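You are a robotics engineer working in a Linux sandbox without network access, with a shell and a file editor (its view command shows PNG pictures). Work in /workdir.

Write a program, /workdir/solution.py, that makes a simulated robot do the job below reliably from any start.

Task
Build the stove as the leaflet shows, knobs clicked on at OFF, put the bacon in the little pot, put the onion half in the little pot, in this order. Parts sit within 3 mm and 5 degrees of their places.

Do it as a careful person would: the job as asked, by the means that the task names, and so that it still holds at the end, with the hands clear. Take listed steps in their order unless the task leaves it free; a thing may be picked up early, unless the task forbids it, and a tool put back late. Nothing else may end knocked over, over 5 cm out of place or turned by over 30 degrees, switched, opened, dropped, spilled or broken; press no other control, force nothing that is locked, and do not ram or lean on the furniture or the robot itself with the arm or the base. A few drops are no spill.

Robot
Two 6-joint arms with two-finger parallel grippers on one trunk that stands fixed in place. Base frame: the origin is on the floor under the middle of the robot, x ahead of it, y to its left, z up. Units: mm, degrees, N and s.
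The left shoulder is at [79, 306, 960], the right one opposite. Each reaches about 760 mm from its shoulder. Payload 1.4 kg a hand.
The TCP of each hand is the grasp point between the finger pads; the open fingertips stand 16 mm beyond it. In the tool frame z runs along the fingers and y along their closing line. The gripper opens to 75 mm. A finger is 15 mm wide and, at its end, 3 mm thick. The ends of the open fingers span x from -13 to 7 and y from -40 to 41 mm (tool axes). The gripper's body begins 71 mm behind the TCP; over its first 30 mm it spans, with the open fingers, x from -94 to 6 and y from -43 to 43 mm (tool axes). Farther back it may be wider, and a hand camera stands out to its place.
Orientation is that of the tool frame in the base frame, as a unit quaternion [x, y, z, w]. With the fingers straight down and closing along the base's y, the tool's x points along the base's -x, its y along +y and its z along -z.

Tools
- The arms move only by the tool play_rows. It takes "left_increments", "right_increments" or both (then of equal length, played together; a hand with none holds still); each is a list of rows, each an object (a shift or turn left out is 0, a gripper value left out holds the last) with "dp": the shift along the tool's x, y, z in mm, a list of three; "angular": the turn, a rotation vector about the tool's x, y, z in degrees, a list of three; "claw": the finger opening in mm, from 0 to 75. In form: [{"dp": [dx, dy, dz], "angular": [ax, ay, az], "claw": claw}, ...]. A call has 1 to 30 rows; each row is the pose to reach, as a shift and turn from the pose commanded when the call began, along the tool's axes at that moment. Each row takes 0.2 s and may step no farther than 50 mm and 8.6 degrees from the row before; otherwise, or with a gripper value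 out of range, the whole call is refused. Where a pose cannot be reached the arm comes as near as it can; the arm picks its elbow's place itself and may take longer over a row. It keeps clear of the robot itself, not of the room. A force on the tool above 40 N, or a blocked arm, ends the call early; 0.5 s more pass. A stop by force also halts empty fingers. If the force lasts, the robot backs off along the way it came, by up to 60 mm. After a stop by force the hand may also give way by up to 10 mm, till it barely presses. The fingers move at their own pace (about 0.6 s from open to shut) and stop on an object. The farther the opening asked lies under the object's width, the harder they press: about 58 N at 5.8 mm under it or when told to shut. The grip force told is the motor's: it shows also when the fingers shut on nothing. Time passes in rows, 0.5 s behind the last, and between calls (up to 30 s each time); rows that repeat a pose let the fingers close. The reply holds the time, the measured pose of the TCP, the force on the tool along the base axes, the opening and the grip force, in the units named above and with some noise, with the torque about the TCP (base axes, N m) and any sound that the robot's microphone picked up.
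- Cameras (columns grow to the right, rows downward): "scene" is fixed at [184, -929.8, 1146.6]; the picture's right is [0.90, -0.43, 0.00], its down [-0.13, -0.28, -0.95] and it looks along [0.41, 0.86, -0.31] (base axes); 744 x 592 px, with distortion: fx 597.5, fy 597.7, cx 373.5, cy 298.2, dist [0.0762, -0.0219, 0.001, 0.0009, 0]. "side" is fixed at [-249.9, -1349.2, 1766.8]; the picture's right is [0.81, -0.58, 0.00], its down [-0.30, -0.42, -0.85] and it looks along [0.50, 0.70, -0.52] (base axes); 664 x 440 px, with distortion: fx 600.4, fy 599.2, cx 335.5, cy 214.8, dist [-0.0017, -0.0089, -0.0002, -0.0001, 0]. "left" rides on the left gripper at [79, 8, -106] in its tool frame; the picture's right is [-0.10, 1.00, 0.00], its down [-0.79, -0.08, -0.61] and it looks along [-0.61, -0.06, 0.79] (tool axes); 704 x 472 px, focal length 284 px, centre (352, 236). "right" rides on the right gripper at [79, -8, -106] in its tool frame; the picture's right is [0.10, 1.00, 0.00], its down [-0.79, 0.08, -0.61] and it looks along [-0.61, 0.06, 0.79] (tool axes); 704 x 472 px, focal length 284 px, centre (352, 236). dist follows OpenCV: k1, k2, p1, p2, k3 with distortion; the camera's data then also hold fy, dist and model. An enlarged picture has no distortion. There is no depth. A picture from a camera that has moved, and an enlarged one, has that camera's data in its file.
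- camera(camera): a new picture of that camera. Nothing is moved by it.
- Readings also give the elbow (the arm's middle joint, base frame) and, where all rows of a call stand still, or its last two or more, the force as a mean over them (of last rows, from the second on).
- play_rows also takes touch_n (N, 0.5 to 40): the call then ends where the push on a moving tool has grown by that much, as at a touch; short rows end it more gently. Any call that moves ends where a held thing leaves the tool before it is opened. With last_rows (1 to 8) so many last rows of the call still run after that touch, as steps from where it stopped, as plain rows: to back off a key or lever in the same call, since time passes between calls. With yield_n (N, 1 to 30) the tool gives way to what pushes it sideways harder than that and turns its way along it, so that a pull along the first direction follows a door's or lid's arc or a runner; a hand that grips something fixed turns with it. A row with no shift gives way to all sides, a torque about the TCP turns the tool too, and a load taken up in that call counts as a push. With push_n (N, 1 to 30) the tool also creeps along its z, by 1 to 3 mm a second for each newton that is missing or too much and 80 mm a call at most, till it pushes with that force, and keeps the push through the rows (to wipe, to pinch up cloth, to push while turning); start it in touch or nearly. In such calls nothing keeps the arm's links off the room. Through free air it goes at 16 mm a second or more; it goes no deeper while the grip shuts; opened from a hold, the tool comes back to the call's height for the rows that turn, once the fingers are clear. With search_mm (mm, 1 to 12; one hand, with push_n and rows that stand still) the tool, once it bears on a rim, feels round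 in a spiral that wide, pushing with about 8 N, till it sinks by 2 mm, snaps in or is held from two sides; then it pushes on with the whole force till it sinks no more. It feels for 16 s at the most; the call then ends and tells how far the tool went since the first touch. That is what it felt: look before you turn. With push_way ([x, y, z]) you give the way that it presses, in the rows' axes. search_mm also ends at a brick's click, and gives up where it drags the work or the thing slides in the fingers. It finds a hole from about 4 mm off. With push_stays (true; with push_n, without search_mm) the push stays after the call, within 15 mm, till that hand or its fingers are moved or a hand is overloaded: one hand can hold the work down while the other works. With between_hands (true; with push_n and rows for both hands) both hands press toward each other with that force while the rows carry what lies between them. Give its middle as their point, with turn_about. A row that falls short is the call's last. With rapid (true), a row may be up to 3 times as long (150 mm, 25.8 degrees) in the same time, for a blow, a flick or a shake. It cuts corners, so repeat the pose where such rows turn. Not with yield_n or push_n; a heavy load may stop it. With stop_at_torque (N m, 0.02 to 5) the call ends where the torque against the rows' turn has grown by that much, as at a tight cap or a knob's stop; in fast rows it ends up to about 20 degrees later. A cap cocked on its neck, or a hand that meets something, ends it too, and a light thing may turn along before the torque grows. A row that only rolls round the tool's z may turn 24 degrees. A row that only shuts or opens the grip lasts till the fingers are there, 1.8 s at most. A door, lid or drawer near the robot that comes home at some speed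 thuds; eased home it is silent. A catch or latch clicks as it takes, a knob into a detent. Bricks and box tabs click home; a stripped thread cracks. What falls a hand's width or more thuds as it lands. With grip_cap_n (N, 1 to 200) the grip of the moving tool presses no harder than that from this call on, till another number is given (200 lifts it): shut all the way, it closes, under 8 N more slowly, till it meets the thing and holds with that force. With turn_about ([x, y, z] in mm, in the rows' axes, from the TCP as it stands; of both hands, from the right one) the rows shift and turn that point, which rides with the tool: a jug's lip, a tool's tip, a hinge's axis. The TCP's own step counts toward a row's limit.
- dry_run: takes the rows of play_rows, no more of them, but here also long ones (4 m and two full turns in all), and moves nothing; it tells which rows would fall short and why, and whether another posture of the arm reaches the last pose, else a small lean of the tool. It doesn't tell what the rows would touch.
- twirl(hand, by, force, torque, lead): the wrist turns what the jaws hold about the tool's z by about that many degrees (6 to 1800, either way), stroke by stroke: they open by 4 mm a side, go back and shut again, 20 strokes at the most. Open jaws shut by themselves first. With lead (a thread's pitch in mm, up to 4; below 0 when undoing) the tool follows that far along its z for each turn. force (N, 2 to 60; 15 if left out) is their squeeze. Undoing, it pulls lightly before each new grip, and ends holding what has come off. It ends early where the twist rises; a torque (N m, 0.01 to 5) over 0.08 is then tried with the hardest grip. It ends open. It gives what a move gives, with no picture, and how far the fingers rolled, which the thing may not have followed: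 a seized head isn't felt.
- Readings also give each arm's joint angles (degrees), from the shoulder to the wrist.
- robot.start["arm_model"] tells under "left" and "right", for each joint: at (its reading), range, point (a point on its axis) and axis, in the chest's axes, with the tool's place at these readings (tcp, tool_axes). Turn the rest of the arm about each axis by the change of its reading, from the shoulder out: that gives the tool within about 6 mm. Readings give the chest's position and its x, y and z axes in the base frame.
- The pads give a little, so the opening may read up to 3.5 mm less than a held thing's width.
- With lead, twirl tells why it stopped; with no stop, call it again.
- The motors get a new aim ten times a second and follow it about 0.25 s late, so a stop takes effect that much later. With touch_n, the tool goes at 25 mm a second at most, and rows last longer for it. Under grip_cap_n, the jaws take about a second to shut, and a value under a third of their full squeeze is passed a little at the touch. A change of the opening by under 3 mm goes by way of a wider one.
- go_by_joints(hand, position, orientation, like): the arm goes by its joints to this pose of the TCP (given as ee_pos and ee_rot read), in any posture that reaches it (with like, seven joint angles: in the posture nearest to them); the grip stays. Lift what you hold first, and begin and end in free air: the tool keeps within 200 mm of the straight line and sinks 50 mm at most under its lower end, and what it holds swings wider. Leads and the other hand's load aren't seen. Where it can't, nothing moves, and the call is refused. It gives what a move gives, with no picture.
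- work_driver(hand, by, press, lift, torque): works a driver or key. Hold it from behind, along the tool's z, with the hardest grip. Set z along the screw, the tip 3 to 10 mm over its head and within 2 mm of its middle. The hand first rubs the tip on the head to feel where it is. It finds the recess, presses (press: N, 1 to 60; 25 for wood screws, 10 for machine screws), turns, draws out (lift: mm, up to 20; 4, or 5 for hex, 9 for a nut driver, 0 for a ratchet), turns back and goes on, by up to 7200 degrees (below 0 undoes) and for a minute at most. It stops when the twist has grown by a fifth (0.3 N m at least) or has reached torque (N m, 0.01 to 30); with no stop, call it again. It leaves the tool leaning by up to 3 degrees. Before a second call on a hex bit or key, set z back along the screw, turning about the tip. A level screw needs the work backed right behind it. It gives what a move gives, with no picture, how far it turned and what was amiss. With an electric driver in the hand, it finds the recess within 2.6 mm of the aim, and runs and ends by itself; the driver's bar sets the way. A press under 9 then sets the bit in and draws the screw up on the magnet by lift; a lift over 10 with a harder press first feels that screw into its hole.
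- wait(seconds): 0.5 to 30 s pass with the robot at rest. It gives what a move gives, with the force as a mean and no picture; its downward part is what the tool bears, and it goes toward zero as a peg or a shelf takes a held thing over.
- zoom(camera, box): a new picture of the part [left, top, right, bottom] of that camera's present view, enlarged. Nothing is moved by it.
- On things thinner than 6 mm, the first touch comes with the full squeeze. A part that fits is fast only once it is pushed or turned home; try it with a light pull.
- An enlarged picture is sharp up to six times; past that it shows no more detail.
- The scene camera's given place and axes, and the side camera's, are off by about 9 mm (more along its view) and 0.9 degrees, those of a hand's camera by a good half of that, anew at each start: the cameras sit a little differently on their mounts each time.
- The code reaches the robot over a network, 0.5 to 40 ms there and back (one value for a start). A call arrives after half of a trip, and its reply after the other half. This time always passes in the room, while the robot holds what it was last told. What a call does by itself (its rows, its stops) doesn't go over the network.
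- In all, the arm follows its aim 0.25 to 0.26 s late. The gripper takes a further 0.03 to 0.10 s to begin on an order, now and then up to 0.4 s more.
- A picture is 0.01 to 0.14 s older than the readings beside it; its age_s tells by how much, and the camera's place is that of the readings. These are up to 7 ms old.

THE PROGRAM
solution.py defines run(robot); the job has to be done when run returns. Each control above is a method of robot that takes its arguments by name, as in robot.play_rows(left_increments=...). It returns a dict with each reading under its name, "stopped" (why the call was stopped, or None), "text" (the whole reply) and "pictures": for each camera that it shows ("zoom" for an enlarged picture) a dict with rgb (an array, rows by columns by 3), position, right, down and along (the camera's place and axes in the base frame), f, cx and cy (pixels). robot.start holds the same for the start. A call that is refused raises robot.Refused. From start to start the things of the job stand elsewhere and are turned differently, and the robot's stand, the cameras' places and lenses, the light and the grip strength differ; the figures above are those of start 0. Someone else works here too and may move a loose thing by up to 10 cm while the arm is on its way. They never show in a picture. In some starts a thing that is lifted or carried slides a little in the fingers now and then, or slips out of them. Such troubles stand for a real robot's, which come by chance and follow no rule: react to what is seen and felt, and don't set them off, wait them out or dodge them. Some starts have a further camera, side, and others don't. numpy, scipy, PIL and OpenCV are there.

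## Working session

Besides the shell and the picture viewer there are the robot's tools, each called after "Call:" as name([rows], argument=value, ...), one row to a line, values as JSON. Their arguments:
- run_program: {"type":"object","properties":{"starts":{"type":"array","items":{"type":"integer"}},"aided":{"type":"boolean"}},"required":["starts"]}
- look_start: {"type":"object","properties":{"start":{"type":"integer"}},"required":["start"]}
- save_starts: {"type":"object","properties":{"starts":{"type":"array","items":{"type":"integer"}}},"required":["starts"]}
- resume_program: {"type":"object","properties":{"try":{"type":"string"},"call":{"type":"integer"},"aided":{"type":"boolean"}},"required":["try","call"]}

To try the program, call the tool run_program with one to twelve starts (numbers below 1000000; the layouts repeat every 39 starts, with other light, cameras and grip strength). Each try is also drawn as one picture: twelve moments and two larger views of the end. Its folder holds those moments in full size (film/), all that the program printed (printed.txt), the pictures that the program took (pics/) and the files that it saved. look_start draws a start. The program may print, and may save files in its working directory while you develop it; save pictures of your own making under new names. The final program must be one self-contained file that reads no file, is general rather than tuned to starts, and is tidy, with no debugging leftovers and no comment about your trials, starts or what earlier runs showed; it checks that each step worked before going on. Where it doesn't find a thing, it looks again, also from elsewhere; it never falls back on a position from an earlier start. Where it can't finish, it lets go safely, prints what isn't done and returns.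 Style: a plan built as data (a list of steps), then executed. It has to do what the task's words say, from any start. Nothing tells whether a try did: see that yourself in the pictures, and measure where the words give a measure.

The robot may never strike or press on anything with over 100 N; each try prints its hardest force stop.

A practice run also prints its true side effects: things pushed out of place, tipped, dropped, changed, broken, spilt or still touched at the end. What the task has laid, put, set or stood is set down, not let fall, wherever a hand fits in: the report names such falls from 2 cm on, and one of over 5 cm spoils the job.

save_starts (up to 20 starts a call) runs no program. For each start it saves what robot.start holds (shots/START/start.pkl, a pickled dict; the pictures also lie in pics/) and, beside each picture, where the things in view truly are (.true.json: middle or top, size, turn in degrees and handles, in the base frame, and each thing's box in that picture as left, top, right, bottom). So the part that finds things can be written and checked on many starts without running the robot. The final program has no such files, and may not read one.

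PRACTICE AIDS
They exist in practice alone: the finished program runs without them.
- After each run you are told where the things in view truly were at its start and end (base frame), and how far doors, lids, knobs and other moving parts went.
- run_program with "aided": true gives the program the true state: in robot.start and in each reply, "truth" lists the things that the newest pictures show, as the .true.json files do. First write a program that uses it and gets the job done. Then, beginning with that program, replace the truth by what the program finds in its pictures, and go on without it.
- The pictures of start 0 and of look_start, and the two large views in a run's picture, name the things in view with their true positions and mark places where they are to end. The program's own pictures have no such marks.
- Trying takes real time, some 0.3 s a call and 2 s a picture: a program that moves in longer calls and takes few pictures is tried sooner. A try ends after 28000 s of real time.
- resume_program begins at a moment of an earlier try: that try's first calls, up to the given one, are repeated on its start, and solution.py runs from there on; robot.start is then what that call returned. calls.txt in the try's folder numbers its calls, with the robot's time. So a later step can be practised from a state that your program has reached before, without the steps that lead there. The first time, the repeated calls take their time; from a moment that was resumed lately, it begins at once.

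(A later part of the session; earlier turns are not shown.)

Call:
run_program(starts=[2,0,10,11,12,13], aided=true)

```text
start 2: the program ran to its end; ended at 1092 s after 549 calls; force stops 0; side effects: none; picture: runs/028_start2/film.png
truly, at the start (base frame, mm): table stove middle [418.0, 173.0, 775.0], turned 93.0 degrees; alloy ring base middle [285.0, 405.0, 758.0], turned -90.0 degrees; brass flame ring middle [513.0, 398.0, 755.0], turned -46.0 degrees; black flame cover middle [235.0, -198.0, 755.0], turned -121.0 degrees; pan support middle [282.0, 549.0, 774.0], turned -175.0 degrees; alloy ring base middle [377.0, 405.0, 758.0], turned -90.0 degrees; brass flame ring middle [237.0, 158.0, 746.0], turned -59.0 degrees; black flame cover middle [462.0, -48.0, 756.0], turned -90.0 degrees; pan support middle [470.0, 548.0, 774.0], turned -45.0 degrees; little pot middle [468.0, -188.0, 777.0], turned -90.0 degrees; stove knob middle [232.0, -117.0, 760.0], turned 58.0 degrees; stove knob middle [343.0, -128.0, 762.0], turned -90.0 degrees; bacon middle [258.0, -317.0, 753.0], turned -105.0 degrees; little pot top [468.0, -188.0, 753.0], turned 90.0 degrees; onion half middle [350.0, -266.0, 763.0], turned -143.0 degrees; stove grate board middle [400.0, 490.0, 759.0], turned -90.0 degrees
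truly, at the end (base frame, mm): table stove middle [418.0, 173.0, 775.0], turned 93.0 degrees; alloy ring base middle [385.0, 253.0, 806.0], turned -155.0 degrees; brass flame ring middle [394.0, 91.0, 815.0], turned -71.0 degrees; black flame cover middle [385.0, 252.0, 823.0], turned -128.0 degrees; pan support middle [394.0, 91.0, 817.0], turned 93.0 degrees; alloy ring base middle [395.0, 90.0, 806.0], turned -145.0 degrees; brass flame ring middle [385.0, 252.0, 815.0], turned -54.0 degrees; black flame cover middle [394.0, 91.0, 823.0], turned -65.0 degrees; pan support middle [385.0, 253.0, 817.0], turned -87.0 degrees; little pot middle [388.0, 253.0, 870.0], turned -87.0 degrees; stove knob middle [492.0, 222.0, 809.0], turned 93.0 degrees; stove knob middle [496.0, 132.0, 809.0], turned 93.0 degrees; bacon middle [362.0, 262.0, 859.0], turned -13.0 degrees; little pot top [388.0, 253.0, 846.0], turned 93.0 degrees; onion half middle [408.0, 235.0, 860.0], turned -93.0 degrees; stove grate board middle [400.0, 490.0, 759.0], turned -90.0 degrees
id not get there: stopped in row 1 (left hand): the arm was blocked; the commanded pose is now the measured one
the left arm did not get there: stopped in row 1 (left hand): the arm was blocked; the commanded pose is now the measured one
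the left arm did not get there: stopped in row 1 (left hand): the arm was blocked; the commanded pose is now the measured one
the little pot is not where it was
the left arm did not get there: stopped in row 1 (left hand): the arm was blocked; the commanded pose is now the measured one
the left arm did not get there: stopped in row 1 (left hand): the arm was blocked; the commanded pose is now the measured one
the left arm did not get there: stopped in row 1 (left hand): the arm was blocked; the commanded pose is now the measured one
the left arm did not get there: stopped in row 1 (left hand): the arm was blocked; the commanded pose is now the measured one
the left arm did not get there: stopped in row 1 (left hand): the arm was blocked; the commanded pose is now the measured one
the bacon does not go down on its place
the left arm did not get there: stopped in row 1 (left hand): the arm was blocked; the commanded pose is now the measured one
the left arm did not get there: stopped in row 1 (left hand): the arm was blocked; the commanded pose is now the measured one
the left arm did not get there: stopped in row 1 (left hand): the arm was blocked; the commanded pose is now the measured one
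the left arm did not get there: stopped in row 1 (left hand): the arm was blocked; the commanded pose is now the measured one
the left arm did not get there: out of reach
the left arm did not get there: stopped in row 1 (left hand): the arm was blocked; the commanded pose is now the measured one
the left arm did not get there: stopped in row 1 (left hand): the arm was blocked; the commanded pose is now the measured one
the left arm did not get there: stopped in row 1 (left hand): the arm was blocked; the commanded pose is now the measured one
the left arm did not get there: stopped in row 1 (left hand): the arm was blocked; the commanded pose is now the measured one
the left arm did not get there: stopped in row 1 (left hand): the arm was blocked; the commanded pose is now the measured one
the left arm did not get there: stopped in row 1 (left hand): the arm was blocked; the commanded pose is now the measured one
the left arm did not get there: stopped in row 1 (left hand): the arm was blocked; the commanded pose is now the measured one

start 0: the program ran to its end; ended at 741 s after 361 calls; force stops 0; side effects: none; picture: runs/028_start0/film.png
truly, at the start (base frame, mm): table stove middle [632.0, 75.0, 775.0], turned -88.0 degrees; alloy ring base middle [485.0, 305.0, 758.0], turned -90.0 degrees; brass flame ring middle [456.0, 82.0, 746.0], turned -32.0 degrees; black flame cover middle [498.0, -145.0, 756.0], turned 89.0 degrees; pan support middle [478.0, 448.0, 774.0], turned -69.0 degrees; alloy ring base middle [466.0, 210.0, 749.0], turned 96.0 degrees; brass flame ring middle [465.0, -63.0, 746.0], turned 143.0 degrees; black flame cover middle [605.0, -153.0, 756.0], turned 65.0 degrees; pan support middle [670.0, 448.0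, 774.0], turned -45.0 degrees; little pot middle [693.0, -379.0, 776.0], turned 139.0 degrees; stove knob middle [449.0, -246.0, 762.0], turned 13.0 degrees; stove knob middle [525.0, -262.0, 762.0], turned 9.0 degrees; bacon middle [417.0, -318.0, 758.0], turned 14.0 degrees; little pot top [693.0, -375.0, 752.0], turned -41.0 degrees; onion half middle [541.0, -363.0, 763.0], turned -166.0 degrees; stove grate board middle [600.0, 390.0, 759.0], turned -90.0 degrees
truly, at the end (base frame, mm): table stove middle [632.0, 75.0, 775.0], turned -88.0 degrees; alloy ring base middle [663.0, -5.0, 806.0], turned -137.0 degrees; brass flame ring middle [662.0, -5.0, 815.0], turned -50.0 degrees; black flame cover middle [656.0, 157.0, 823.0], turned 121.0 degrees; pan support middle [663.0, -5.0, 817.0], turned -88.0 degrees; alloy ring base middle [657.0, 158.0, 806.0], turned 104.0 degrees; brass flame ring middle [656.0, 157.0, 815.0], turned 175.0 degrees; black flame cover middle [662.0, -5.0, 823.0], turned 78.0 degrees; pan support middle [656.0, 159.0, 817.0], turned -88.0 degrees; little pot middle [664.0, -4.0, 870.0], turned 90.0 degrees; stove knob middle [554.0, 118.0, 809.0], turned -87.0 degrees; stove knob middle [558.0, 28.0, 809.0], turned -88.0 degrees; bacon middle [417.0, -318.0, 758.0], turned 14.0 degrees; little pot top [664.0, -4.0, 846.0], turned -90.0 degrees; onion half middle [541.0, -363.0, 763.0], turned -166.0 degrees; stove grate board middle [600.0, 390.0, 759.0], turned -90.0 degrees
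the little pot does not sit right
the little pot cannot be carried to its place from where it seems to be
not done: put the little pot on the right support
not done: put the bacon in the little pot
not done: put the onion half in the little pot
not done: see that the little pot still sits right

start 10: the program ran to its end; ended at 559 s after 272 calls; force stops 0; side effects: none; picture: runs/028_start10/film.png
truly, at the start (base frame, mm): table stove middle [446.0, 223.0, 775.0], turned -90.0 degrees; alloy ring base middle [266.0, 314.0, 749.0], turned -123.0 degrees; brass flame ring middle [527.0, 451.0, 755.0], turned -69.0 degrees; black flame cover middle [260.0, 171.0, 747.0], turned -152.0 degrees; pan support middle [264.0, 588.0, 774.0], turned 80.0 degrees; alloy ring base middle [268.0, 434.0, 758.0], turned -118.0 degrees; brass flame ring middle [260.0, 28.0, 755.0], turned -107.0 degrees; black flame cover middle [502.0, -3.0, 756.0], turned -23.0 degrees; pan support middle [418.0, 617.0, 774.0], turned -176.0 degrees; little pot middle [463.0, -231.0, 776.0], turned -158.0 degrees; stove knob middle [275.0, -78.0, 762.0], turned -90.0 degrees; stove knob middle [370.0, -67.0, 762.0], turned 27.0 degrees; bacon middle [275.0, -137.0, 762.0], turned 110.0 degrees; little pot top [463.0, -227.0, 752.0], turned 22.0 degrees; onion half middle [330.0, -274.0, 754.0], turned -180.0 degrees; little pot board middle [400.0, -90.0, 759.0], turned -90.0 degrees
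truly, at the end (base frame, mm): table stove middle [446.0, 223.0, 775.0], turned -90.0 degrees; alloy ring base middle [474.0, 141.0, 806.0], turned 158.0 degrees; brass flame ring middle [474.0, 141.0, 815.0], turned -89.0 degrees; black flame cover middle [473.0, 141.0, 823.0], turned -102.0 degrees; pan support middle [475.0, 306.0, 817.0], turned 90.0 degrees; alloy ring base middle [475.0, 305.0, 806.0], turned -178.0 degrees; brass flame ring middle [475.0, 304.0, 815.0], turned -37.0 degrees; black flame cover middle [475.0, 305.0, 823.0], turned 17.0 degrees; pan support middle [474.0, 142.0, 817.0], turned 90.0 degrees; little pot middle [475.0, 142.0, 870.0], turned -91.0 degrees; stove knob middle [371.0, 268.0, 809.0], turned -90.0 degrees; stove knob middle [370.0, 178.0, 809.0], turned -91.0 degrees; bacon middle [502.0, 136.0, 859.0], turned 160.0 degrees; little pot top [475.0, 142.0, 846.0], turned 89.0 degrees; onion half middle [455.0, 147.0, 860.0], turned -110.0 degrees; stove grate board middle [404.0, 548.0, 759.0], turned -90.0 degrees

start 11: the program ran to its end; ended at 602 s after 290 calls; force stops 0; side effects: none; picture: runs/028_start11/film.png
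truly, at the start (base frame, mm): table stove middle [435.0, 275.0, 775.0], turned -90.0 degrees; alloy ring base middle [228.0, 430.0, 749.0], turned -135.0 degrees; brass flame ring middle [391.0, 495.0, 755.0], turned -46.0 degrees; black flame cover middle [461.0, 30.0, 756.0], turned 143.0 degrees; pan support middle [283.0, 681.0, 774.0], turned 109.0 degrees; alloy ring base middle [264.0, 307.0, 749.0], turned 143.0 degrees; brass flame ring middle [282.0, 52.0, 755.0], turned -90.0 degrees; black flame cover middle [261.0, 149.0, 747.0], turned 157.0 degrees; pan support middle [470.0, 648.0, 774.0], turned -45.0 degrees; little pot middle [481.0, -139.0, 777.0], turned -166.0 degrees; stove knob middle [247.0, -49.0, 762.0], turned -123.0 degrees; stove knob middle [343.0, -28.0, 762.0], turned -90.0 degrees; bacon middle [263.0, -188.0, 758.0], turned -13.0 degrees; little pot top [481.0, -139.0, 753.0], turned 14.0 degrees; onion half middle [348.0, -115.0, 763.0], turned -90.0 degrees; little pot board middle [400.0, -40.0, 759.0], turned -90.0 degrees
truly, at the end (base frame, mm): table stove middle [435.0, 275.0, 775.0], turned -90.0 degrees; alloy ring base middle [463.0, 357.0, 806.0], turned 165.0 degrees; brass flame ring middle [462.0, 194.0, 815.0], turned -87.0 degrees; black flame cover middle [463.0, 356.0, 823.0], turned -178.0 degrees; pan support middle [462.0, 358.0, 817.0], turned 90.0 degrees; alloy ring base middle [462.0, 193.0, 806.0], turned -169.0 degrees; brass flame ring middle [463.0, 356.0, 815.0], turned -32.0 degrees; black flame cover middle [462.0, 194.0, 823.0], turned -143.0 degrees; pan support middle [462.0, 193.0, 817.0], turned -90.0 degrees; little pot middle [444.0, 156.0, 870.0], turned -90.0 degrees; stove knob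 middle [359.0, 230.0, 809.0], turned -92.0 degrees; stove knob middle [359.0, 320.0, 809.0], turned -92.0 degrees; bacon middle [263.0, -188.0, 758.0], turned -13.0 degrees; little pot top [444.0, 156.0, 846.0], turned 90.0 degrees; onion half middle [348.0, -115.0, 763.0], turned -90.0 degrees; stove grate board middle [400.0, 590.0, 759.0], turned -90.0 degrees
the right arm did not get there: stopped in row 1 (right hand): the arm was blocked; the commanded pose is now the measured one
the right arm did not get there: stopped in row 1 (right hand): the arm was blocked; the commanded pose is now the measured one
the right arm did not get there: stopped in row 1 (right hand): the arm was blocked; the commanded pose is now the measured one
the right arm did not get there: stopped in row 1 (right hand): the arm was blocked; the commanded pose is now the measured one
the right arm did not get there: stopped in row 1 (right hand): the arm was blocked; the commanded pose is now the measured one
the little pot is not where it was
not done: put the little pot on the right support
not done: put the bacon in the little pot
not done: put the onion half in the little pot
not done: see that the little pot still sits right

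start 12: the program ran to its end; ended at 724 s after 357 calls; force stops 0; side effects: none; picture: runs/028_start12/film.png
truly, at the start (base frame, mm): table stove middle [435.0, 125.0, 775.0], turned -90.0 degrees; alloy ring base middle [305.0, 441.0, 758.0], turned 3.0 degrees; brass flame ring middle [514.0, 337.0, 755.0], turned -106.0 degrees; black flame cover middle [370.0, -98.0, 756.0], turned -90.0 degrees; pan support middle [277.0, 570.0, 771.0], turned -103.0 degrees; alloy ring base middle [266.0, 207.0, 749.0], turned -135.0 degrees; brass flame ring middle [273.0, 78.0, 746.0], turned -61.0 degrees; black flame cover middle [258.0, -65.0, 756.0], turned -15.0 degrees; pan support middle [441.0, 516.0, 774.0], turned 92.0 degrees; little pot middle [468.0, -238.0, 777.0], turned -90.0 degrees; stove knob middle [258.0, -147.0, 762.0], turned -82.0 degrees; stove knob middle [343.0, -178.0, 762.0], turned -90.0 degrees; bacon middle [222.0, -203.0, 753.0], turned 89.0 degrees; little pot top [468.0, -238.0, 753.0], turned 90.0 degrees; onion half middle [353.0, -318.0, 763.0], turned 160.0 degrees; stove grate board middle [400.0, 440.0, 759.0], turned -90.0 degrees
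truly, at the end (base frame, mm): table stove middle [478.0, 115.0, 775.0], turned -90.0 degrees; alloy ring base middle [505.0, 196.0, 806.0], turned -93.0 degrees; brass flame ring middle [505.0, 33.0, 815.0], turned -136.0 degrees; black flame cover middle [505.0, 33.0, 823.0], turned -50.0 degrees; pan support middle [505.0, 33.0, 817.0], turned 180.0 degrees; alloy ring base middle [506.0, 33.0, 806.0], turned -164.0 degrees; brass flame ring middle [505.0, 196.0, 815.0], turned -61.0 degrees; black flame cover middle [505.0, 196.0, 823.0], turned 95.0 degrees; pan support middle [505.0, 196.0, 817.0], turned 0.0 degrees; little pot middle [504.0, 32.0, 870.0], turned -89.0 degrees; stove knob middle [402.0, 70.0, 809.0], turned -90.0 degrees; stove knob middle [402.0, 160.0, 809.0], turned -89.0 degrees; bacon middle [530.0, 27.0, 859.0], turned -109.0 degrees; little pot top [504.0, 32.0, 846.0], turned 91.0 degrees; onion half middle [498.0, 61.0, 860.0], turned -171.0 degrees; stove grate board middle [400.0, 440.0, 759.0], turned -90.0 degrees
the stove is not where it was
the left arm did not get there: stopped in row 9 (left hand): the held thing left the tool; the commanded pose is now the measured one
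the little pot does not sit right

start 13: the program ran to its end; ended at 673 s after 326 calls; force stops 0; side effects: none; picture: runs/028_start13/film.png
truly, at the start (base frame, mm): table stove middle [470.0, 79.0, 775.0], turned 89.0 degrees; alloy ring base middle [293.0, 335.0, 758.0], turned 44.0 degrees; brass flame ring middle [405.0, 302.0, 755.0], turned -180.0 degrees; black flame cover middle [368.0, -164.0, 756.0], turned 76.0 degrees; pan support middle [309.0, 520.0, 771.0], turned -169.0 degrees; alloy ring base middle [309.0, -1.0, 749.0], turned -101.0 degrees; brass flame ring middle [285.0, -112.0, 752.0], turned 149.0 degrees; black flame cover middle [512.0, -148.0, 756.0], turned -90.0 degrees; pan support middle [503.0, 525.0, 773.0], turned -143.0 degrees; little pot middle [528.0, -380.0, 776.0], turned -65.0 degrees; stove knob middle [268.0, -290.0, 753.0], turned 15.0 degrees; stove knob middle [413.0, -237.0, 762.0], turned -107.0 degrees; bacon middle [318.0, -367.0, 762.0], turned 91.0 degrees; little pot top [528.0, -376.0, 752.0], turned 115.0 degrees; onion half middle [390.0, -346.0, 763.0], turned 0.0 degrees; stove grate board middle [450.0, 390.0, 759.0], turned -90.0 degrees
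truly, at the end (base frame, mm): table stove middle [470.0, 79.0, 775.0], turned 89.0 degrees; alloy ring base middle [440.0, -2.0, 806.0], turned -37.0 degrees; brass flame ring middle [441.0, -2.0, 815.0], turned 148.0 degrees; black flame cover middle [441.0, -2.0, 823.0], turned 94.0 degrees; pan support middle [440.0, -1.0, 817.0], turned 89.0 degrees; alloy ring base middle [444.0, 161.0, 806.0], turned -116.0 degrees; brass flame ring middle [445.0, 161.0, 815.0], turned -174.0 degrees; black flame cover middle [445.0, 161.0, 823.0], turned -62.0 degrees; pan support middle [444.0, 162.0, 817.0], turned 179.0 degrees; little pot middle [446.0, 162.0, 870.0], turned 89.0 degrees; stove knob middle [545.0, 33.0, 809.0], turned 90.0 degrees; stove knob middle [547.0, 123.0, 809.0], turned 88.0 degrees; bacon middle [465.0, 184.0, 859.0], turned -131.0 degrees; little pot top [446.0, 162.0, 846.0], turned -91.0 degrees; onion half middle [427.0, 156.0, 860.0], turned 160.0 degrees; stove grate board middle [450.0, 390.0, 759.0], turned -90.0 degrees
the alloy base is not where it was
the little pot does not sit right
```

```bash
cd /workdir; cat dev/t_calls.py; cat tools/dbg.sh; cat dev/debug.py | head -120; ls runs/028_start11 runs/028_start11/* | head -30
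```

```text
exec(open('/workdir/dev/load.py').read())
run=sys.argv[1]; L=getlog(run); cmd={}; out=[]
for n,(name,kw,rep) in enumerate(L['calls']):
    if name=='go_by_joints': h=kw['hand']; cmd[h]=pose(Rotation.from_quat(kw['orientation']).as_matrix(),kw['position']); out.append((n,'anchor')); continue
    if name!='play_rows': out.append((n,name)); continue
    h='left' if 'left_increments' in kw else 'right'; rows=kw[h+'_increments']
    got=pose(Rotation.from_quat(rep[h+'_ee_rot']).as_matrix(),rep[h+'_ee_pos']); k=len(rows)-1
    if rep['stopped']: k=int(re.search(r'row (\d+)',rep['stopped']).group(1))-1
    c=cmd[h]@pose(turn(rows[k]['angular']),rows[k]['dp']); d=difference(c,got)
    out.append((n,h[0],'%d/%d'%(k+1,len(rows)),'t%.1f'%rep['clock'],got[:3,3].round(0),'lead %.0f %.1f'%(length(d[:3]),length(d[3:])),(backward(SIDES[h],c)-backward(SIDES[h],got)).round(1),backward(SIDES[h],got).round(0),'F',rep[h+'_wrist_force'],'w',rep[h+'_width'],rows[0].get('claw',''),(rep['stopped'] or '')[28:60],rep.get('heard','')))
    short=re.search(rf"as far as the arm can: row [\d, ]*\b{len(rows)} \(", rep["text"])
    cmd[h]=got if rep['stopped'] or short else c
if len(sys.argv)>3: sel=range(int(sys.argv[2]),int(sys.argv[3]))
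else: sel=sorted({m for o in out if len(o)>3 and o[-2] for m in range(o[0]-2,o[0]+2)})
for m in sel: print(re.sub(r' +',' ',' '.join(str(x) for x in out[m])).replace('[ ','['))
#!/bin/bash
# dbg.sh RUN from-regex [n]
sed 's/  */ /g; s/\[ /[/g' /workdir/runs/$1/dbg.txt | awk -v p="$2" '$0~p{f=1} f' | head -${3:-40} | cut -c1-${4:-170}
import pickle,time
np.set_printoptions(precision=2,suppress=True,linewidth=200)
DBG=dict(follow=[],looks=[],notes=[])
def debug_follow(arm,motors,ways,path,push):
    DBG['follow'].append(dict(h=arm.hand,want=motors,ways=ways,got=arm.motors.copy(),order=arm.order.copy(),path=np.array(path),held=arm.held.kind.name if arm.held else None,grip=arm.grip,push=push,trim=arm.trim.copy(),clock=arm.reply['clock'],force=arm.reply[arm.hand+'_wrist_force']))
def debug_look(arm,view,picture,reply):
    view.truth=reply.get('truth')
    view.index=len(DBG['looks'])
    DBG['looks'].append(dict(h=arm.hand,pic={k:(v if k!='rgb' else cv2.imencode('.png',v)[1]) for k,v in picture.items()},angles=view.angles,frame=view.frame.copy(),width=arm.width,mount=arm.mount,tool=arm.tool,truth=view.truth))
def debug_save(robot,**more):
    pickle.dump(dict({k:v for k,v in DBG.items() if k!='file'},start=robot.start,**more),open('log.pkl','wb'))
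def debug_note(*what):
    def fmt(x):
        if isinstance(x,(float,np.floating)): return '%.2f'%x
        if isinstance(x,(list,tuple)): return '('+' '.join(fmt(y) for y in x)+')'
        return str(x)
    line=' '.join(fmt(x) for x in what); DBG['notes'].append(line)
    if DBG.get('echo'): print(line)
    if DBG.get('file'): DBG['file'].write(line+'\n'); DBG['file'].flush()
def debug_play(arm,reply):
    extra=[l for l in reply['text'].splitlines() if not l.startswith(('clock','left_','right_','chest ','left joints','right joints','stops so far','truth'))]
    if reply['stopped'] or extra: debug_note('   REPLY',reply['stopped'],extra,[k for k in reply if not k.startswith(('clock','left','right','chest ','text','stopped','pictures','truth'))])
def debug_start(robot):
    DBG['file']=open('dbg.txt','w'); DBG['t0']=time.time(); DBG['fits']=[]; return Spy(robot)
def debug_fit(what,view,kind,fit,expected,others,axes=None):
    d=difference(fit.frame,expected)
    if axes is not None: d=np.kron(np.eye(2),axes[:3,:3]).T@d
    debug_note('  ',what,'#%d'%view.index,kind.name,fit.score,int(fit.count),d,'lean',lean_of(fit.frame),'z',fit.frame[2,3])
    if what=='check' and getattr(view,'truth',None): debug_truth(view.truth,kind,fit,expected,axes)
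    if 'fits' in DBG: DBG['fits'].append(dict(what=what,i=view.index,kind=KINDS_BY_NAME(kind),frame=fit.frame,expected=expected,view=view.frame.copy(),score=fit.score,others=[(SHAPE_INDEX(s),f) for s,f in others]))
ALLK=[KNOB,BASE,RING,COVER,SUPPORT,POT,ONION,BACON,BACON_ON_SIDE,BACON_ON_END]
def KINDS_BY_NAME(kind): return [k is kind for k in ALLK].index(True)
def SHAPE_INDEX(shape): return ([k.shape is shape for k in ALLK]+[shape is STOVE,True]).index(True)
class Spy:
    def __init__(s,robot): s.r=robot; s.start=robot.start; s.Refused=robot.Refused; DBG['calls']=[]
    def __getattr__(s,name):
        def call(**kw):
            rep=getattr(s.r,name)(**kw); DBG['calls'].append((name,kw,{k:v for k,v in rep.items() if k!='pictures'})); return rep
        return call
TRUE_NAMES={'alloy base':'alloy ring base','black cover':'black flame cover','brass ring':'brass flame ring','knob':'stove knob'}
def debug_truth(T,kind,fit,expected,stove):
    try:
        if isinstance(T,dict): T=T.get('things',T)
        st=[t for t in T if t['name']=='table stove'][0]; S=pose(rot_z(st['yaw']),(*st['centre'][:2],792))
        if stove is None: return
        want=inverse(stove)@expected
        c=[(carry(inverse(S),t['centre'])-want[:3,3],t) for t in T if t['name']==TRUE_NAMES.get(kind.name,kind.name) and 'centre' in t]
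        d,t=min(c,key=lambda p:length(p[0][:2]))
        debug_note('      TRUE',kind.name,d[:2],'z',t['centre'][2],'yaw',float(wrap(t['yaw']-st['yaw']-yaw_of(want),kind.period or 1)),'tilt',t['tilt'])
    except Exception as e: debug_note('      no truth',repr(e))
_run=run
def run(robot):
    try: _run(robot)
    finally: debug_save(robot)
runs/028_start11/calls.txt
runs/028_start11/dbg.txt
runs/028_start11/film.png
runs/028_start11/log.pkl
runs/028_start11/printed.txt
runs/028_start11/solution.py

runs/028_start11:
calls.txt
dbg.txt
film
film.png
log.pkl
pics
printed.txt
solution.py

runs/028_start11/film:
00_0s.png
01_23s.png
02_56s.png
03_94s.png
04_127s.png
05_163s.png
06_212s.png
07_268s.png
08_334s.png
09_395s.png
10_493s.png
11_602s.png
```

```bash
cd /workdir; export OMP_NUM_THREADS=1 OPENBLAS_NUM_THREADS=1; python dev/t_calls.py 028_start11 | cut -c1-260 | head -40
```

```text
202 r 10/10 t384.1 [476. -69. 819.] lead 13 1.7 [-0.3 1.2 0.6 -0.5 0.6 -0.4] [35. 31. 114. -7. 115. 24.] F [-0.2, 1.3, 1.9] w 23.0 23.5 
203 r 1/1 t385.1 [477. -70. 819.] lead 13 1.5 [-0.2 1.2 0.6 -0.5 0.4 -0.3] [35. 31. 114. -7. 115. 24.] F [-0.8, 1.5, 3.7] w 4.0 0.0 
204 r 26/26 t391.3 [391. 221. 930.] lead 93 15.6 [-0. -5.3 -0.9 -8.5 0.2 -2.4] [55. 51. 51. 32. 76. -18.] F [0.6, 0.0, -2.4] w 3.9 d): the arm was blocked; the com 
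205 r 1/1 t392.6 [391. 221. 928.] lead 95 15.0 [-0. -4.7 -2.8 -6.9 0.2 -2. ] [55. 51. 53. 31. 76. -18.] F [-1.9, 0.7, -1.5] w 3.9 ): the arm was blocked; the comm 
206 r 6/6 t394.9 [388. 217. 930.] lead 70 10.2 [0. -2.7 -4.5 -2.7 0.5 -1.3] [55. 51. 52. 34. 76. -18.] F [-0.2, 1.3, -1.6] w 3.9 ): the arm was blocked; the comm 
207 r 1/1 t395.6 [391. 218. 938.] lead 62 9.1 [0.1 -2.2 -4.3 -2.3 0.2 -1.1] [55. 51. 51. 34. 76. -18.] F [-4.2, -5.2, -8.5] w 4.0 
227 r 26/26 t431.3 [500. 170. 934.] lead 43 8.3 [0.1 -0.9 -1.2 -5.8 -2.4 0.9] [47. 53. 50. 25. 87. -6.] F [0.5, 0.6, -3.5] w 4.3 
228 camera
229 r 9/9 t435.4 [499. 161. 918.] lead 90 13.2 [-0.5 -5.4 -1. -6.5 -2.9 2.4] [45. 51. 57. 20. 86. -0.] F [-0.6, 0.4, -0.1] w 4.7 ): the arm was blocked; the comm 
230 r 1/1 t436.6 [499. 158. 918.] lead 91 13.4 [-0.4 -4.9 -1.9 -6.3 -3.2 2.4] [45. 51. 58. 20. 86. -0.] F [-1.4, -0.3, -0.2] w 4.7 ): the arm was blocked; the comm 
231 r 6/6 t438.8 [495. 153. 920.] lead 96 12.6 [0. -4.8 -4. -3.6 -2. 1.8] [45. 51. 56. 24. 86. -0.] F [0.1, 0.6, -2.2] w 4.7 ): the arm was blocked; the comm 
232 r 1/1 t440.0 [494. 150. 920.] lead 96 13.4 [-0. -4.4 -4.2 -4.4 -2.5 2.3] [45. 51. 56. 25. 87. -1.] F [-0.1, 0.5, -1.9] w 4.7 ): the arm was blocked; the comm 
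233 r 6/6 t442.3 [490. 141. 921.] lead 93 13.2 [0. -4.8 -3.6 -4.5 -2.8 1.9] [45. 51. 54. 30. 88. -1.] F [0.6, 0.6, -4.2] w 4.6 ): the arm was blocked; the comm 
234 r 1/1 t443.5 [489. 137. 921.] lead 95 13.8 [0.1 -4.3 -4.1 -5. -2.8 2.4] [45. 50. 55. 31. 88. -2.] F [-0.6, -1.5, -2.8] w 4.7 ): the arm was blocked; the comm 
235 r 6/6 t445.7 [487. 131. 923.] lead 66 9.3 [0. -2.5 -4.5 -1.8 -2.5 1.7] [45. 50. 53. 34. 89. -2.] F [-1.4, -1.5, -1.7] w 4.6 ): the arm was blocked; the comm 
236 r 1/1 t447.0 [485. 131. 922.] lead 67 9.5 [-0. -2.5 -4.7 -2. -2.1 1.7] [45. 50. 53. 34. 88. -2.] F [0.5, 1.4, -1.0] w 3.9 ): the arm was blocked; the comm 
237 r 1/1 t447.9 [486. 131. 922.] lead 1 0.3 [0.1 0. -0.1 0.3 -0.1 -0. ] [45. 50. 53. 34. 88. -2.] F [2.1, 2.0, 0.9] w 14.0 13.9 
```

```bash
cd /workdir; export OMP_NUM_THREADS=1 OPENBLAS_NUM_THREADS=1; tools/dbg.sh 028_start11 'STEP put the little pot' 70 230
```

```text
STEP put the little pot on the right support 592.46
 leg little pot right 7.18 tilt 44.00 final True [33.92 33.75 113.82 -4.64 113.04 27.4 ] [52.81 52.83 55.88 29.48 74.81 -15.2 ]
 inspect #49 little pot 0.67 226 [-3.05 -2.11 4.65 -0.31 0.31 0. ] lean 0.93 z 748.85
 leg little pot right 4.80 tilt 44.00 final True [33.95 32.7 114.1 -3.45 113.12 27.37] [52.81 52.83 55.88 29.48 74.81 -15.2 ]
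 take miss [1.2 0.01 0.91 -0.1 -0.31 0.18]
 gripped 4.00 3.50 56.60 [1.8 -0.88 1.1 -0.32 -0.47 0.07]
 REPLY stopped in row 26 (right hand): the arm was blocked; the commanded pose is now the measured one (stopped in row 26 (right hand): the arm was blocked; the commanded pose is now the measured one) (stops so far)
 REPLY stopped in row 1 (right hand): the arm was blocked; the commanded pose is now the measured one (stopped in row 1 (right hand): the arm was blocked; the commanded pose is now the measured one) (stops so far)
TROUBLE the right arm did not get there: stopped in row 1 (right hand): the arm was blocked; the commanded pose is now the measured one
 REPLY stopped in row 6 (right hand): the arm was blocked; the commanded pose is now the measured one (stopped in row 6 (right hand): the arm was blocked; the commanded pose is now the measured one) (stops so far)
 line up [0. 1.34 0. 0.88 1.02 0. ]
 line up [0. 1.36 0. 0.83 1.03 0. ]
 line up [0. 1.38 0. 0.64 0.41 0. ]
 line up [0. 1.38 0. 0.55 0.02 0. ]
 lowered [5.82 4.6 4.41 -0.11 -0.98 -0.45] (-4.50 -1.20 1.40)
 lowered [5.47 4.9 3.86 -0.24 -0.94 -0.43] (-2.70 0.80 2.00)
STEP put the little pot on the right support 643.75
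 leg little pot right 7.81 tilt 47.00 final True [26.94 24.71 127.25 -4.18 126.43 42.92] [44.68 54.92 54.36 24.17 86.26 -2.57]
 inspect #50 little pot 0.64 241 [1.91 4.04 -5.98 0.14 1.64 -0. ] lean 0.98 z 748.29
 leg little pot right 6.08 tilt 47.00 final True [26.9 26.64 124.63 -1.78 125.67 43.43] [44.68 54.92 54.36 24.17 86.26 -2.57]
 take miss [0.35 0.78 0.5 0.16 -0.13 0.21]
 gripped 4.30 3.50 56.60 [0. 0.55 0.27 0.12 -0.08 0.2 ]
 kept/slid 0.37 216.14 0.63 220.56 3.20
 in hand #51 little pot 0.63 220 [3.49 -5.13 5.47 1.1 -0.46 -6.46] lean 5.77 z 845.02
 stove 0.46 397.94 [-2.67 -3.89 -5.39 -0.69 0.53 0.18]
 REPLY stopped in row 9 (right hand): the arm was blocked; the commanded pose is now the measured one (stopped in row 9 (right hand): the arm was blocked; the commanded pose is now the measured one) (stops so far)
 REPLY stopped in row 1 (right hand): the arm was blocked; the commanded pose is now the measured one (stopped in row 1 (right hand): the arm was blocked; the commanded pose is now the measured one) (stops so far)
TROUBLE the right arm did not get there: stopped in row 1 (right hand): the arm was blocked; the commanded pose is now the measured one
 REPLY stopped in row 6 (right hand): the arm was blocked; the commanded pose is now the measured one (stopped in row 6 (right hand): the arm was blocked; the commanded pose is now the measured one) (stops so far)
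 REPLY stopped in row 1 (right hand): the arm was blocked; the commanded pose is now the measured one (stopped in row 1 (right hand): the arm was blocked; the commanded pose is now the measured one) (stops so far)
 REPLY stopped in row 6 (right hand): the arm was blocked; the commanded pose is now the measured one (stopped in row 6 (right hand): the arm was blocked; the commanded pose is now the measured one) (stops so far)
 REPLY stopped in row 1 (right hand): the arm was blocked; the commanded pose is now the measured one (stopped in row 1 (right hand): the arm was blocked; the commanded pose is now the measured one) (stops so far)
 REPLY stopped in row 6 (right hand): the arm was blocked; the commanded pose is now the measured one (stopped in row 6 (right hand): the arm was blocked; the commanded pose is now the measured one) (stops so far)
 REPLY stopped in row 1 (right hand): the arm was blocked; the commanded pose is now the measured one (stopped in row 1 (right hand): the arm was blocked; the commanded pose is now the measured one) (stops so far)
STEP put the little pot on the right support 705.52
 leg little pot left 8.15 tilt 37.00 final True [40.1 63.78 53.75 26.75 90.63 3.25] [18.99 14.39 111.34 33.34 120.12 51.9 ]
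 inspect #52 little pot 0.08 282 [-6.5 0.69 -3.19 0.67 -0.55 -0.01] lean 0.50 z 745.10
TROUBLE the little pot is not where it was
STEP put the little pot on the right support 739.74
candidate little pot [270. -111.18 745.57] 0.14 0.14 [265.9 -98.91 745.31] 0.22 91.27
candidate little pot [225. -116.18 741.05] 0.12 0.11 [238.03 -98.81 745.51] 0.03 127.06
candidate little pot [545. 113.82 741.05] 0.16 0.15 [537.73 131.3 740.05] 0.34 176.10
candidate little pot [500. 83.82 745.57] 0.15 0.11 [501.06 96.43 748.66] 9.97 85.78
candidate little pot [440. 33.82 745.57] 0.14 0.10 [444.33 26.01 747.76] 1.14 -0.31
candidate little pot [530. 73.82 745.57] 0.13 0.10 [532.23 69.47 745.32] 0.48 156.94
candidate little pot [550. 113.82 741.05] 0.27 0.10 [598.89 120.55 741.77] 0.49 55.39
candidate little pot [530. 23.82 745.57] 0.27 0.16 [522.66 29.08 745.8 ] 0.18 27.89
candidate little pot [550. 28.82 745.57] 0.25 0.26 [560.25 21.11 754.77] 13.88 162.58
candidate little pot [530. 68.82 745.57] 0.20 0.12 [545.27 51.3 746.61] 0.50 88.19
candidate little pot [560. 273.82 741.05] 0.27 0.20 [534.4 246.57 740.72] 0.15 57.20
candidate little pot [565. 303.82 741.05] 0.24 0.12 [563.95 302.69 740.66] 0.32 159.57
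```

```bash
cd /workdir; export OMP_NUM_THREADS=1 OPENBLAS_NUM_THREADS=1; python dev/t_calls.py 028_start11 204 236 | cut -c1-220
```

```text
204 r 26/26 t391.3 [391. 221. 930.] lead 93 15.6 [-0. -5.3 -0.9 -8.5 0.2 -2.4] [55. 51. 51. 32. 76. -18.] F [0.6, 0.0, -2.4] w 3.9 d): the arm was blocked; the com 
205 r 1/1 t392.6 [391. 221. 928.] lead 95 15.0 [-0. -4.7 -2.8 -6.9 0.2 -2. ] [55. 51. 53. 31. 76. -18.] F [-1.9, 0.7, -1.5] w 3.9 ): the arm was blocked; the comm 
206 r 6/6 t394.9 [388. 217. 930.] lead 70 10.2 [0. -2.7 -4.5 -2.7 0.5 -1.3] [55. 51. 52. 34. 76. -18.] F [-0.2, 1.3, -1.6] w 3.9 ): the arm was blocked; the comm 
207 r 1/1 t395.6 [391. 218. 938.] lead 62 9.1 [0.1 -2.2 -4.3 -2.3 0.2 -1.1] [55. 51. 51. 34. 76. -18.] F [-4.2, -5.2, -8.5] w 4.0 
208 r 23/23 t400.8 [480. -60. 844.] lead 20 4.4 [0.2 -1.3 0. -1.5 3.7 -1.3] [36. 29. 112. -4. 115. 25.] F [-0.1, -0.6, -3.5] w 4.0 
209 r 4/4 t402.1 [484. -62. 833.] lead 23 5.1 [-0.5 -1.1 0.4 -3.4 3.5 -2.3] [36. 31. 113. -7. 115. 24.] F [-2.6, -0.2, -1.4] w 3.7 
210 r 2/2 t403.0 [483. -61. 833.] lead 29 5.1 [-0.1 -1.7 -1.2 -0.4 4.2 -1.4] [36. 31. 112. -7. 115. 25.] F [-2.1, -0.6, -4.8] w 3.7 
211 r 2/2 t404.0 [483. -62. 834.] lead 29 5.0 [-0.1 -1.7 -1.3 0. 4.2 -1.3] [36. 31. 112. -7. 115. 25.] F [-1.7, -1.9, -4.7] w 3.8 
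212 r 2/2 t404.9 [483. -64. 834.] lead 28 4.7 [-0.1 -1.7 -1.4 0.4 4.1 -1.3] [36. 30. 112. -7. 116. 25.] F [-2.4, -1.9, -5.6] w 3.8 
213 r 2/2 t405.8 [483. -63. 833.] lead 26 4.1 [-0.1 -1.8 -1.2 0.6 3.4 -1.2] [36. 31. 112. -7. 116. 25.] F [-1.5, -1.1, -5.2] w 3.8 
214 r 2/2 t406.7 [483. -63. 830.] lead 17 3.6 [-0.1 -0.5 -1. -0.5 3. -1.3] [36. 31. 112. -7. 116. 25.] F [-4.0, -1.9, -1.7] w 4.2 
215 r 5/5 t408.3 [484. -64. 826.] lead 12 2.9 [-0.5 -0.1 0.1 -0.3 2.4 -1.3] [36. 32. 112. -7. 116. 25.] F [-4.5, -1.2, 1.4] w 3.5 
216 r 5/5 t409.8 [483. -63. 825.] lead 14 3.3 [-0.7 0.2 0.1 0.9 2.2 -1.4] [36. 32. 112. -7. 116. 25.] F [-2.7, 0.8, 2.0] w 3.5 
217 r 1/1 t410.5 [482. -61. 825.] lead 3 0.2 [-0.3 -0.2 -0.3 0.5 0. -0.1] [36. 32. 112. -7. 116. 25.] F [-3.0, -1.5, -0.3] w 3.5 
218 r 1/1 t411.5 [488. -58. 830.] lead 7 1.8 [-0.2 -0.2 -0.2 2.1 0.1 -0.1] [36. 32. 112. -9. 116. 25.] F [-2.2, -1.6, 1.0] w 24.9 25.0 
219 r 10/10 t414.0 [495. -55. 883.] lead 14 0.8 [-0.3 -2. -0.9 3.7 0. 0.1] [36. 26. 108. -1. 116. 25.] F [-0.1, 0.6, -2.1] w 24.9 
220 r 1/1 t414.9 [495. -55. 883.] lead 14 0.8 [-0.3 -2. -0.9 3.6 0. 0.1] [36. 26. 108. -1. 116. 25.] F [0.6, 0.1, -2.9] w 34.7 34.9 
221 r 6/6 t416.7 [500. -53. 929.] lead 15 0.8 [-0.3 -1.5 -2. 4.2 -0. 0.1] [36. 22. 104. 5. 116. 25.] F [-0.3, -0.1, -2.8] w 34.7 
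222 anchor
223 r 15/15 t421.0 [455. -175. 871.] lead 8 0.7 [0.2 0.7 1. -1. 0.6 0.3] [29. 16. 123. 4. 128. 41.] F [0.3, 0.1, 2.5] w 75.0 75.0 
224 zoom
225 r 10/10 t424.6 [459. -170. 816.] lead 10 1.2 [0.1 1.1 0.4 -0.4 -0.5 0.1] [29. 25. 124. -5. 127. 40.] F [0.3, 0.8, 2.2] w 23.0 23.5 
226 r 1/1 t425.5 [458. -170. 816.] lead 10 1.1 [0. 1.1 0.5 -0.8 -0.7 -0. ] [29. 25. 124. -5. 127. 40.] F [-0.3, -1.2, 5.3] w 4.3 0.0 
227 r 26/26 t431.3 [500. 170. 934.] lead 43 8.3 [0.1 -0.9 -1.2 -5.8 -2.4 0.9] [47. 53. 50. 25. 87. -6.] F [0.5, 0.6, -3.5] w 4.3 
228 camera
229 r 9/9 t435.4 [499. 161. 918.] lead 90 13.2 [-0.5 -5.4 -1. -6.5 -2.9 2.4] [45. 51. 57. 20. 86. -0.] F [-0.6, 0.4, -0.1] w 4.7 ): the arm was blocked; the comm 
230 r 1/1 t436.6 [499. 158. 918.] lead 91 13.4 [-0.4 -4.9 -1.9 -6.3 -3.2 2.4] [45. 51. 58. 20. 86. -0.] F [-1.4, -0.3, -0.2] w 4.7 ): the arm was blocked; the comm 
231 r 6/6 t438.8 [495. 153. 920.] lead 96 12.6 [0. -4.8 -4. -3.6 -2. 1.8] [45. 51. 56. 24. 86. -0.] F [0.1, 0.6, -2.2] w 4.7 ): the arm was blocked; the comm 
232 r 1/1 t440.0 [494. 150. 920.] lead 96 13.4 [-0. -4.4 -4.2 -4.4 -2.5 2.3] [45. 51. 56. 25. 87. -1.] F [-0.1, 0.5, -1.9] w 4.7 ): the arm was blocked; the comm 
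233 r 6/6 t442.3 [490. 141. 921.] lead 93 13.2 [0. -4.8 -3.6 -4.5 -2.8 1.9] [45. 51. 54. 30. 88. -1.] F [0.6, 0.6, -4.2] w 4.6 ): the arm was blocked; the comm 
234 r 1/1 t443.5 [489. 137. 921.] lead 95 13.8 [0.1 -4.3 -4.1 -5. -2.8 2.4] [45. 50. 55. 31. 88. -2.] F [-0.6, -1.5, -2.8] w 4.7 ): the arm was blocked; the comm 
235 r 6/6 t445.7 [487. 131. 923.] lead 66 9.3 [0. -2.5 -4.5 -1.8 -2.5 1.7] [45. 50. 53. 34. 89. -2.] F [-1.4, -1.5, -1.7] w 4.6 ): the arm was blocked; the comm 
```

```bash
cd /workdir; cat dev/t_blk2.py; grep -n "weight" src/25_things.py src/20_shapes_core.py
```

```text
exec(open('/workdir/dev/load.py').read())
out=[]
for run in [r.split('/')[-1] for r in sorted(glob.glob('/workdir/runs/02[2-9]_*')+glob.glob('/workdir/runs/03*'))]:
    try: L=getlog(run)
    except Exception: continue
    cmd={}; last={}; clock=0
    for n,(name,kw,rep) in enumerate(L['calls']):
        t0=clock; clock=rep.get('clock',clock)
        if name=='go_by_joints': h=kw['hand']; cmd[h]=pose(Rotation.from_quat(kw['orientation']).as_matrix(),kw['position']); last[h]=pose(Rotation.from_quat(rep[h+'_ee_rot']).as_matrix(),rep[h+'_ee_pos']); continue
        if name!='play_rows': continue
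        h='left' if 'left_increments' in kw else 'right'; rows=kw[h+'_increments']; s=SIDES[h]
        got=pose(Rotation.from_quat(rep[h+'_ee_rot']).as_matrix(),rep[h+'_ee_pos']); k=len(rows)-1
        if rep['stopped']: k=int(re.search(r'row (\d+)',rep['stopped']).group(1))-1
        c=cmd[h]@pose(turn(rows[k]['angular']),rows[k]['dp']); d=difference(c,got)
        short=re.search(rf"as far as the arm can: row [\d, ]*\b{len(rows)} \(", rep["text"])
        if (not rep['stopped'] or 'blocked' in rep['stopped']) and not short:
            out.append(dict(run=run,n=n,b=bool(rep['stopped']),d=d,q=backward(s,got),ql=backward(s,c)-backward(s,got),moved=difference(got,last[h]),asked=difference(c,cmd[h]),before=difference(cmd[h],last[h]),rows=len(rows),F=np.array(rep[h+'_wrist_force']),ff=rep[h+'_finger_force'],claw=rows[0].get('claw'),dt=clock-t0,w=rep[h+'_width'],side=s,got=got))
        cmd[h]=got if rep['stopped'] or short else c; last[h]=got
pickle.dump(out,open('/tmp/blk.pkl','wb')); print(len(out))
src/25_things.py:14:# period (0 if round). Its weight and the squeeze that it bears are in N.
src/25_things.py:15:Kind = namedtuple("Kind", "name shape blocks radius height period weight squeeze holds colours")
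src/20_shapes_core.py:7:    is rounded, and its weight as a crease (an outline has the weight 1).
src/20_shapes_core.py:29:        """A solid of revolution. Its profile is a closed loop of (radius, height, crease weight) that runs
src/20_shapes_core.py:97:        """Points, tangents and weights of the edges in sight from the eye, and for outlines the way out."""
src/20_shapes_core.py:102:        weights = np.where(less > 0, e[:, 13] * np.minimum(more / 0.55, 1) ** 2, more > 0)
src/20_shapes_core.py:103:        weights *= np.minimum(1.3 * np.linalg.norm(across, axis=1), 1)
src/20_shapes_core.py:107:        rows = [np.c_[points, e[:, 3:6], across * outline, weights]]
```

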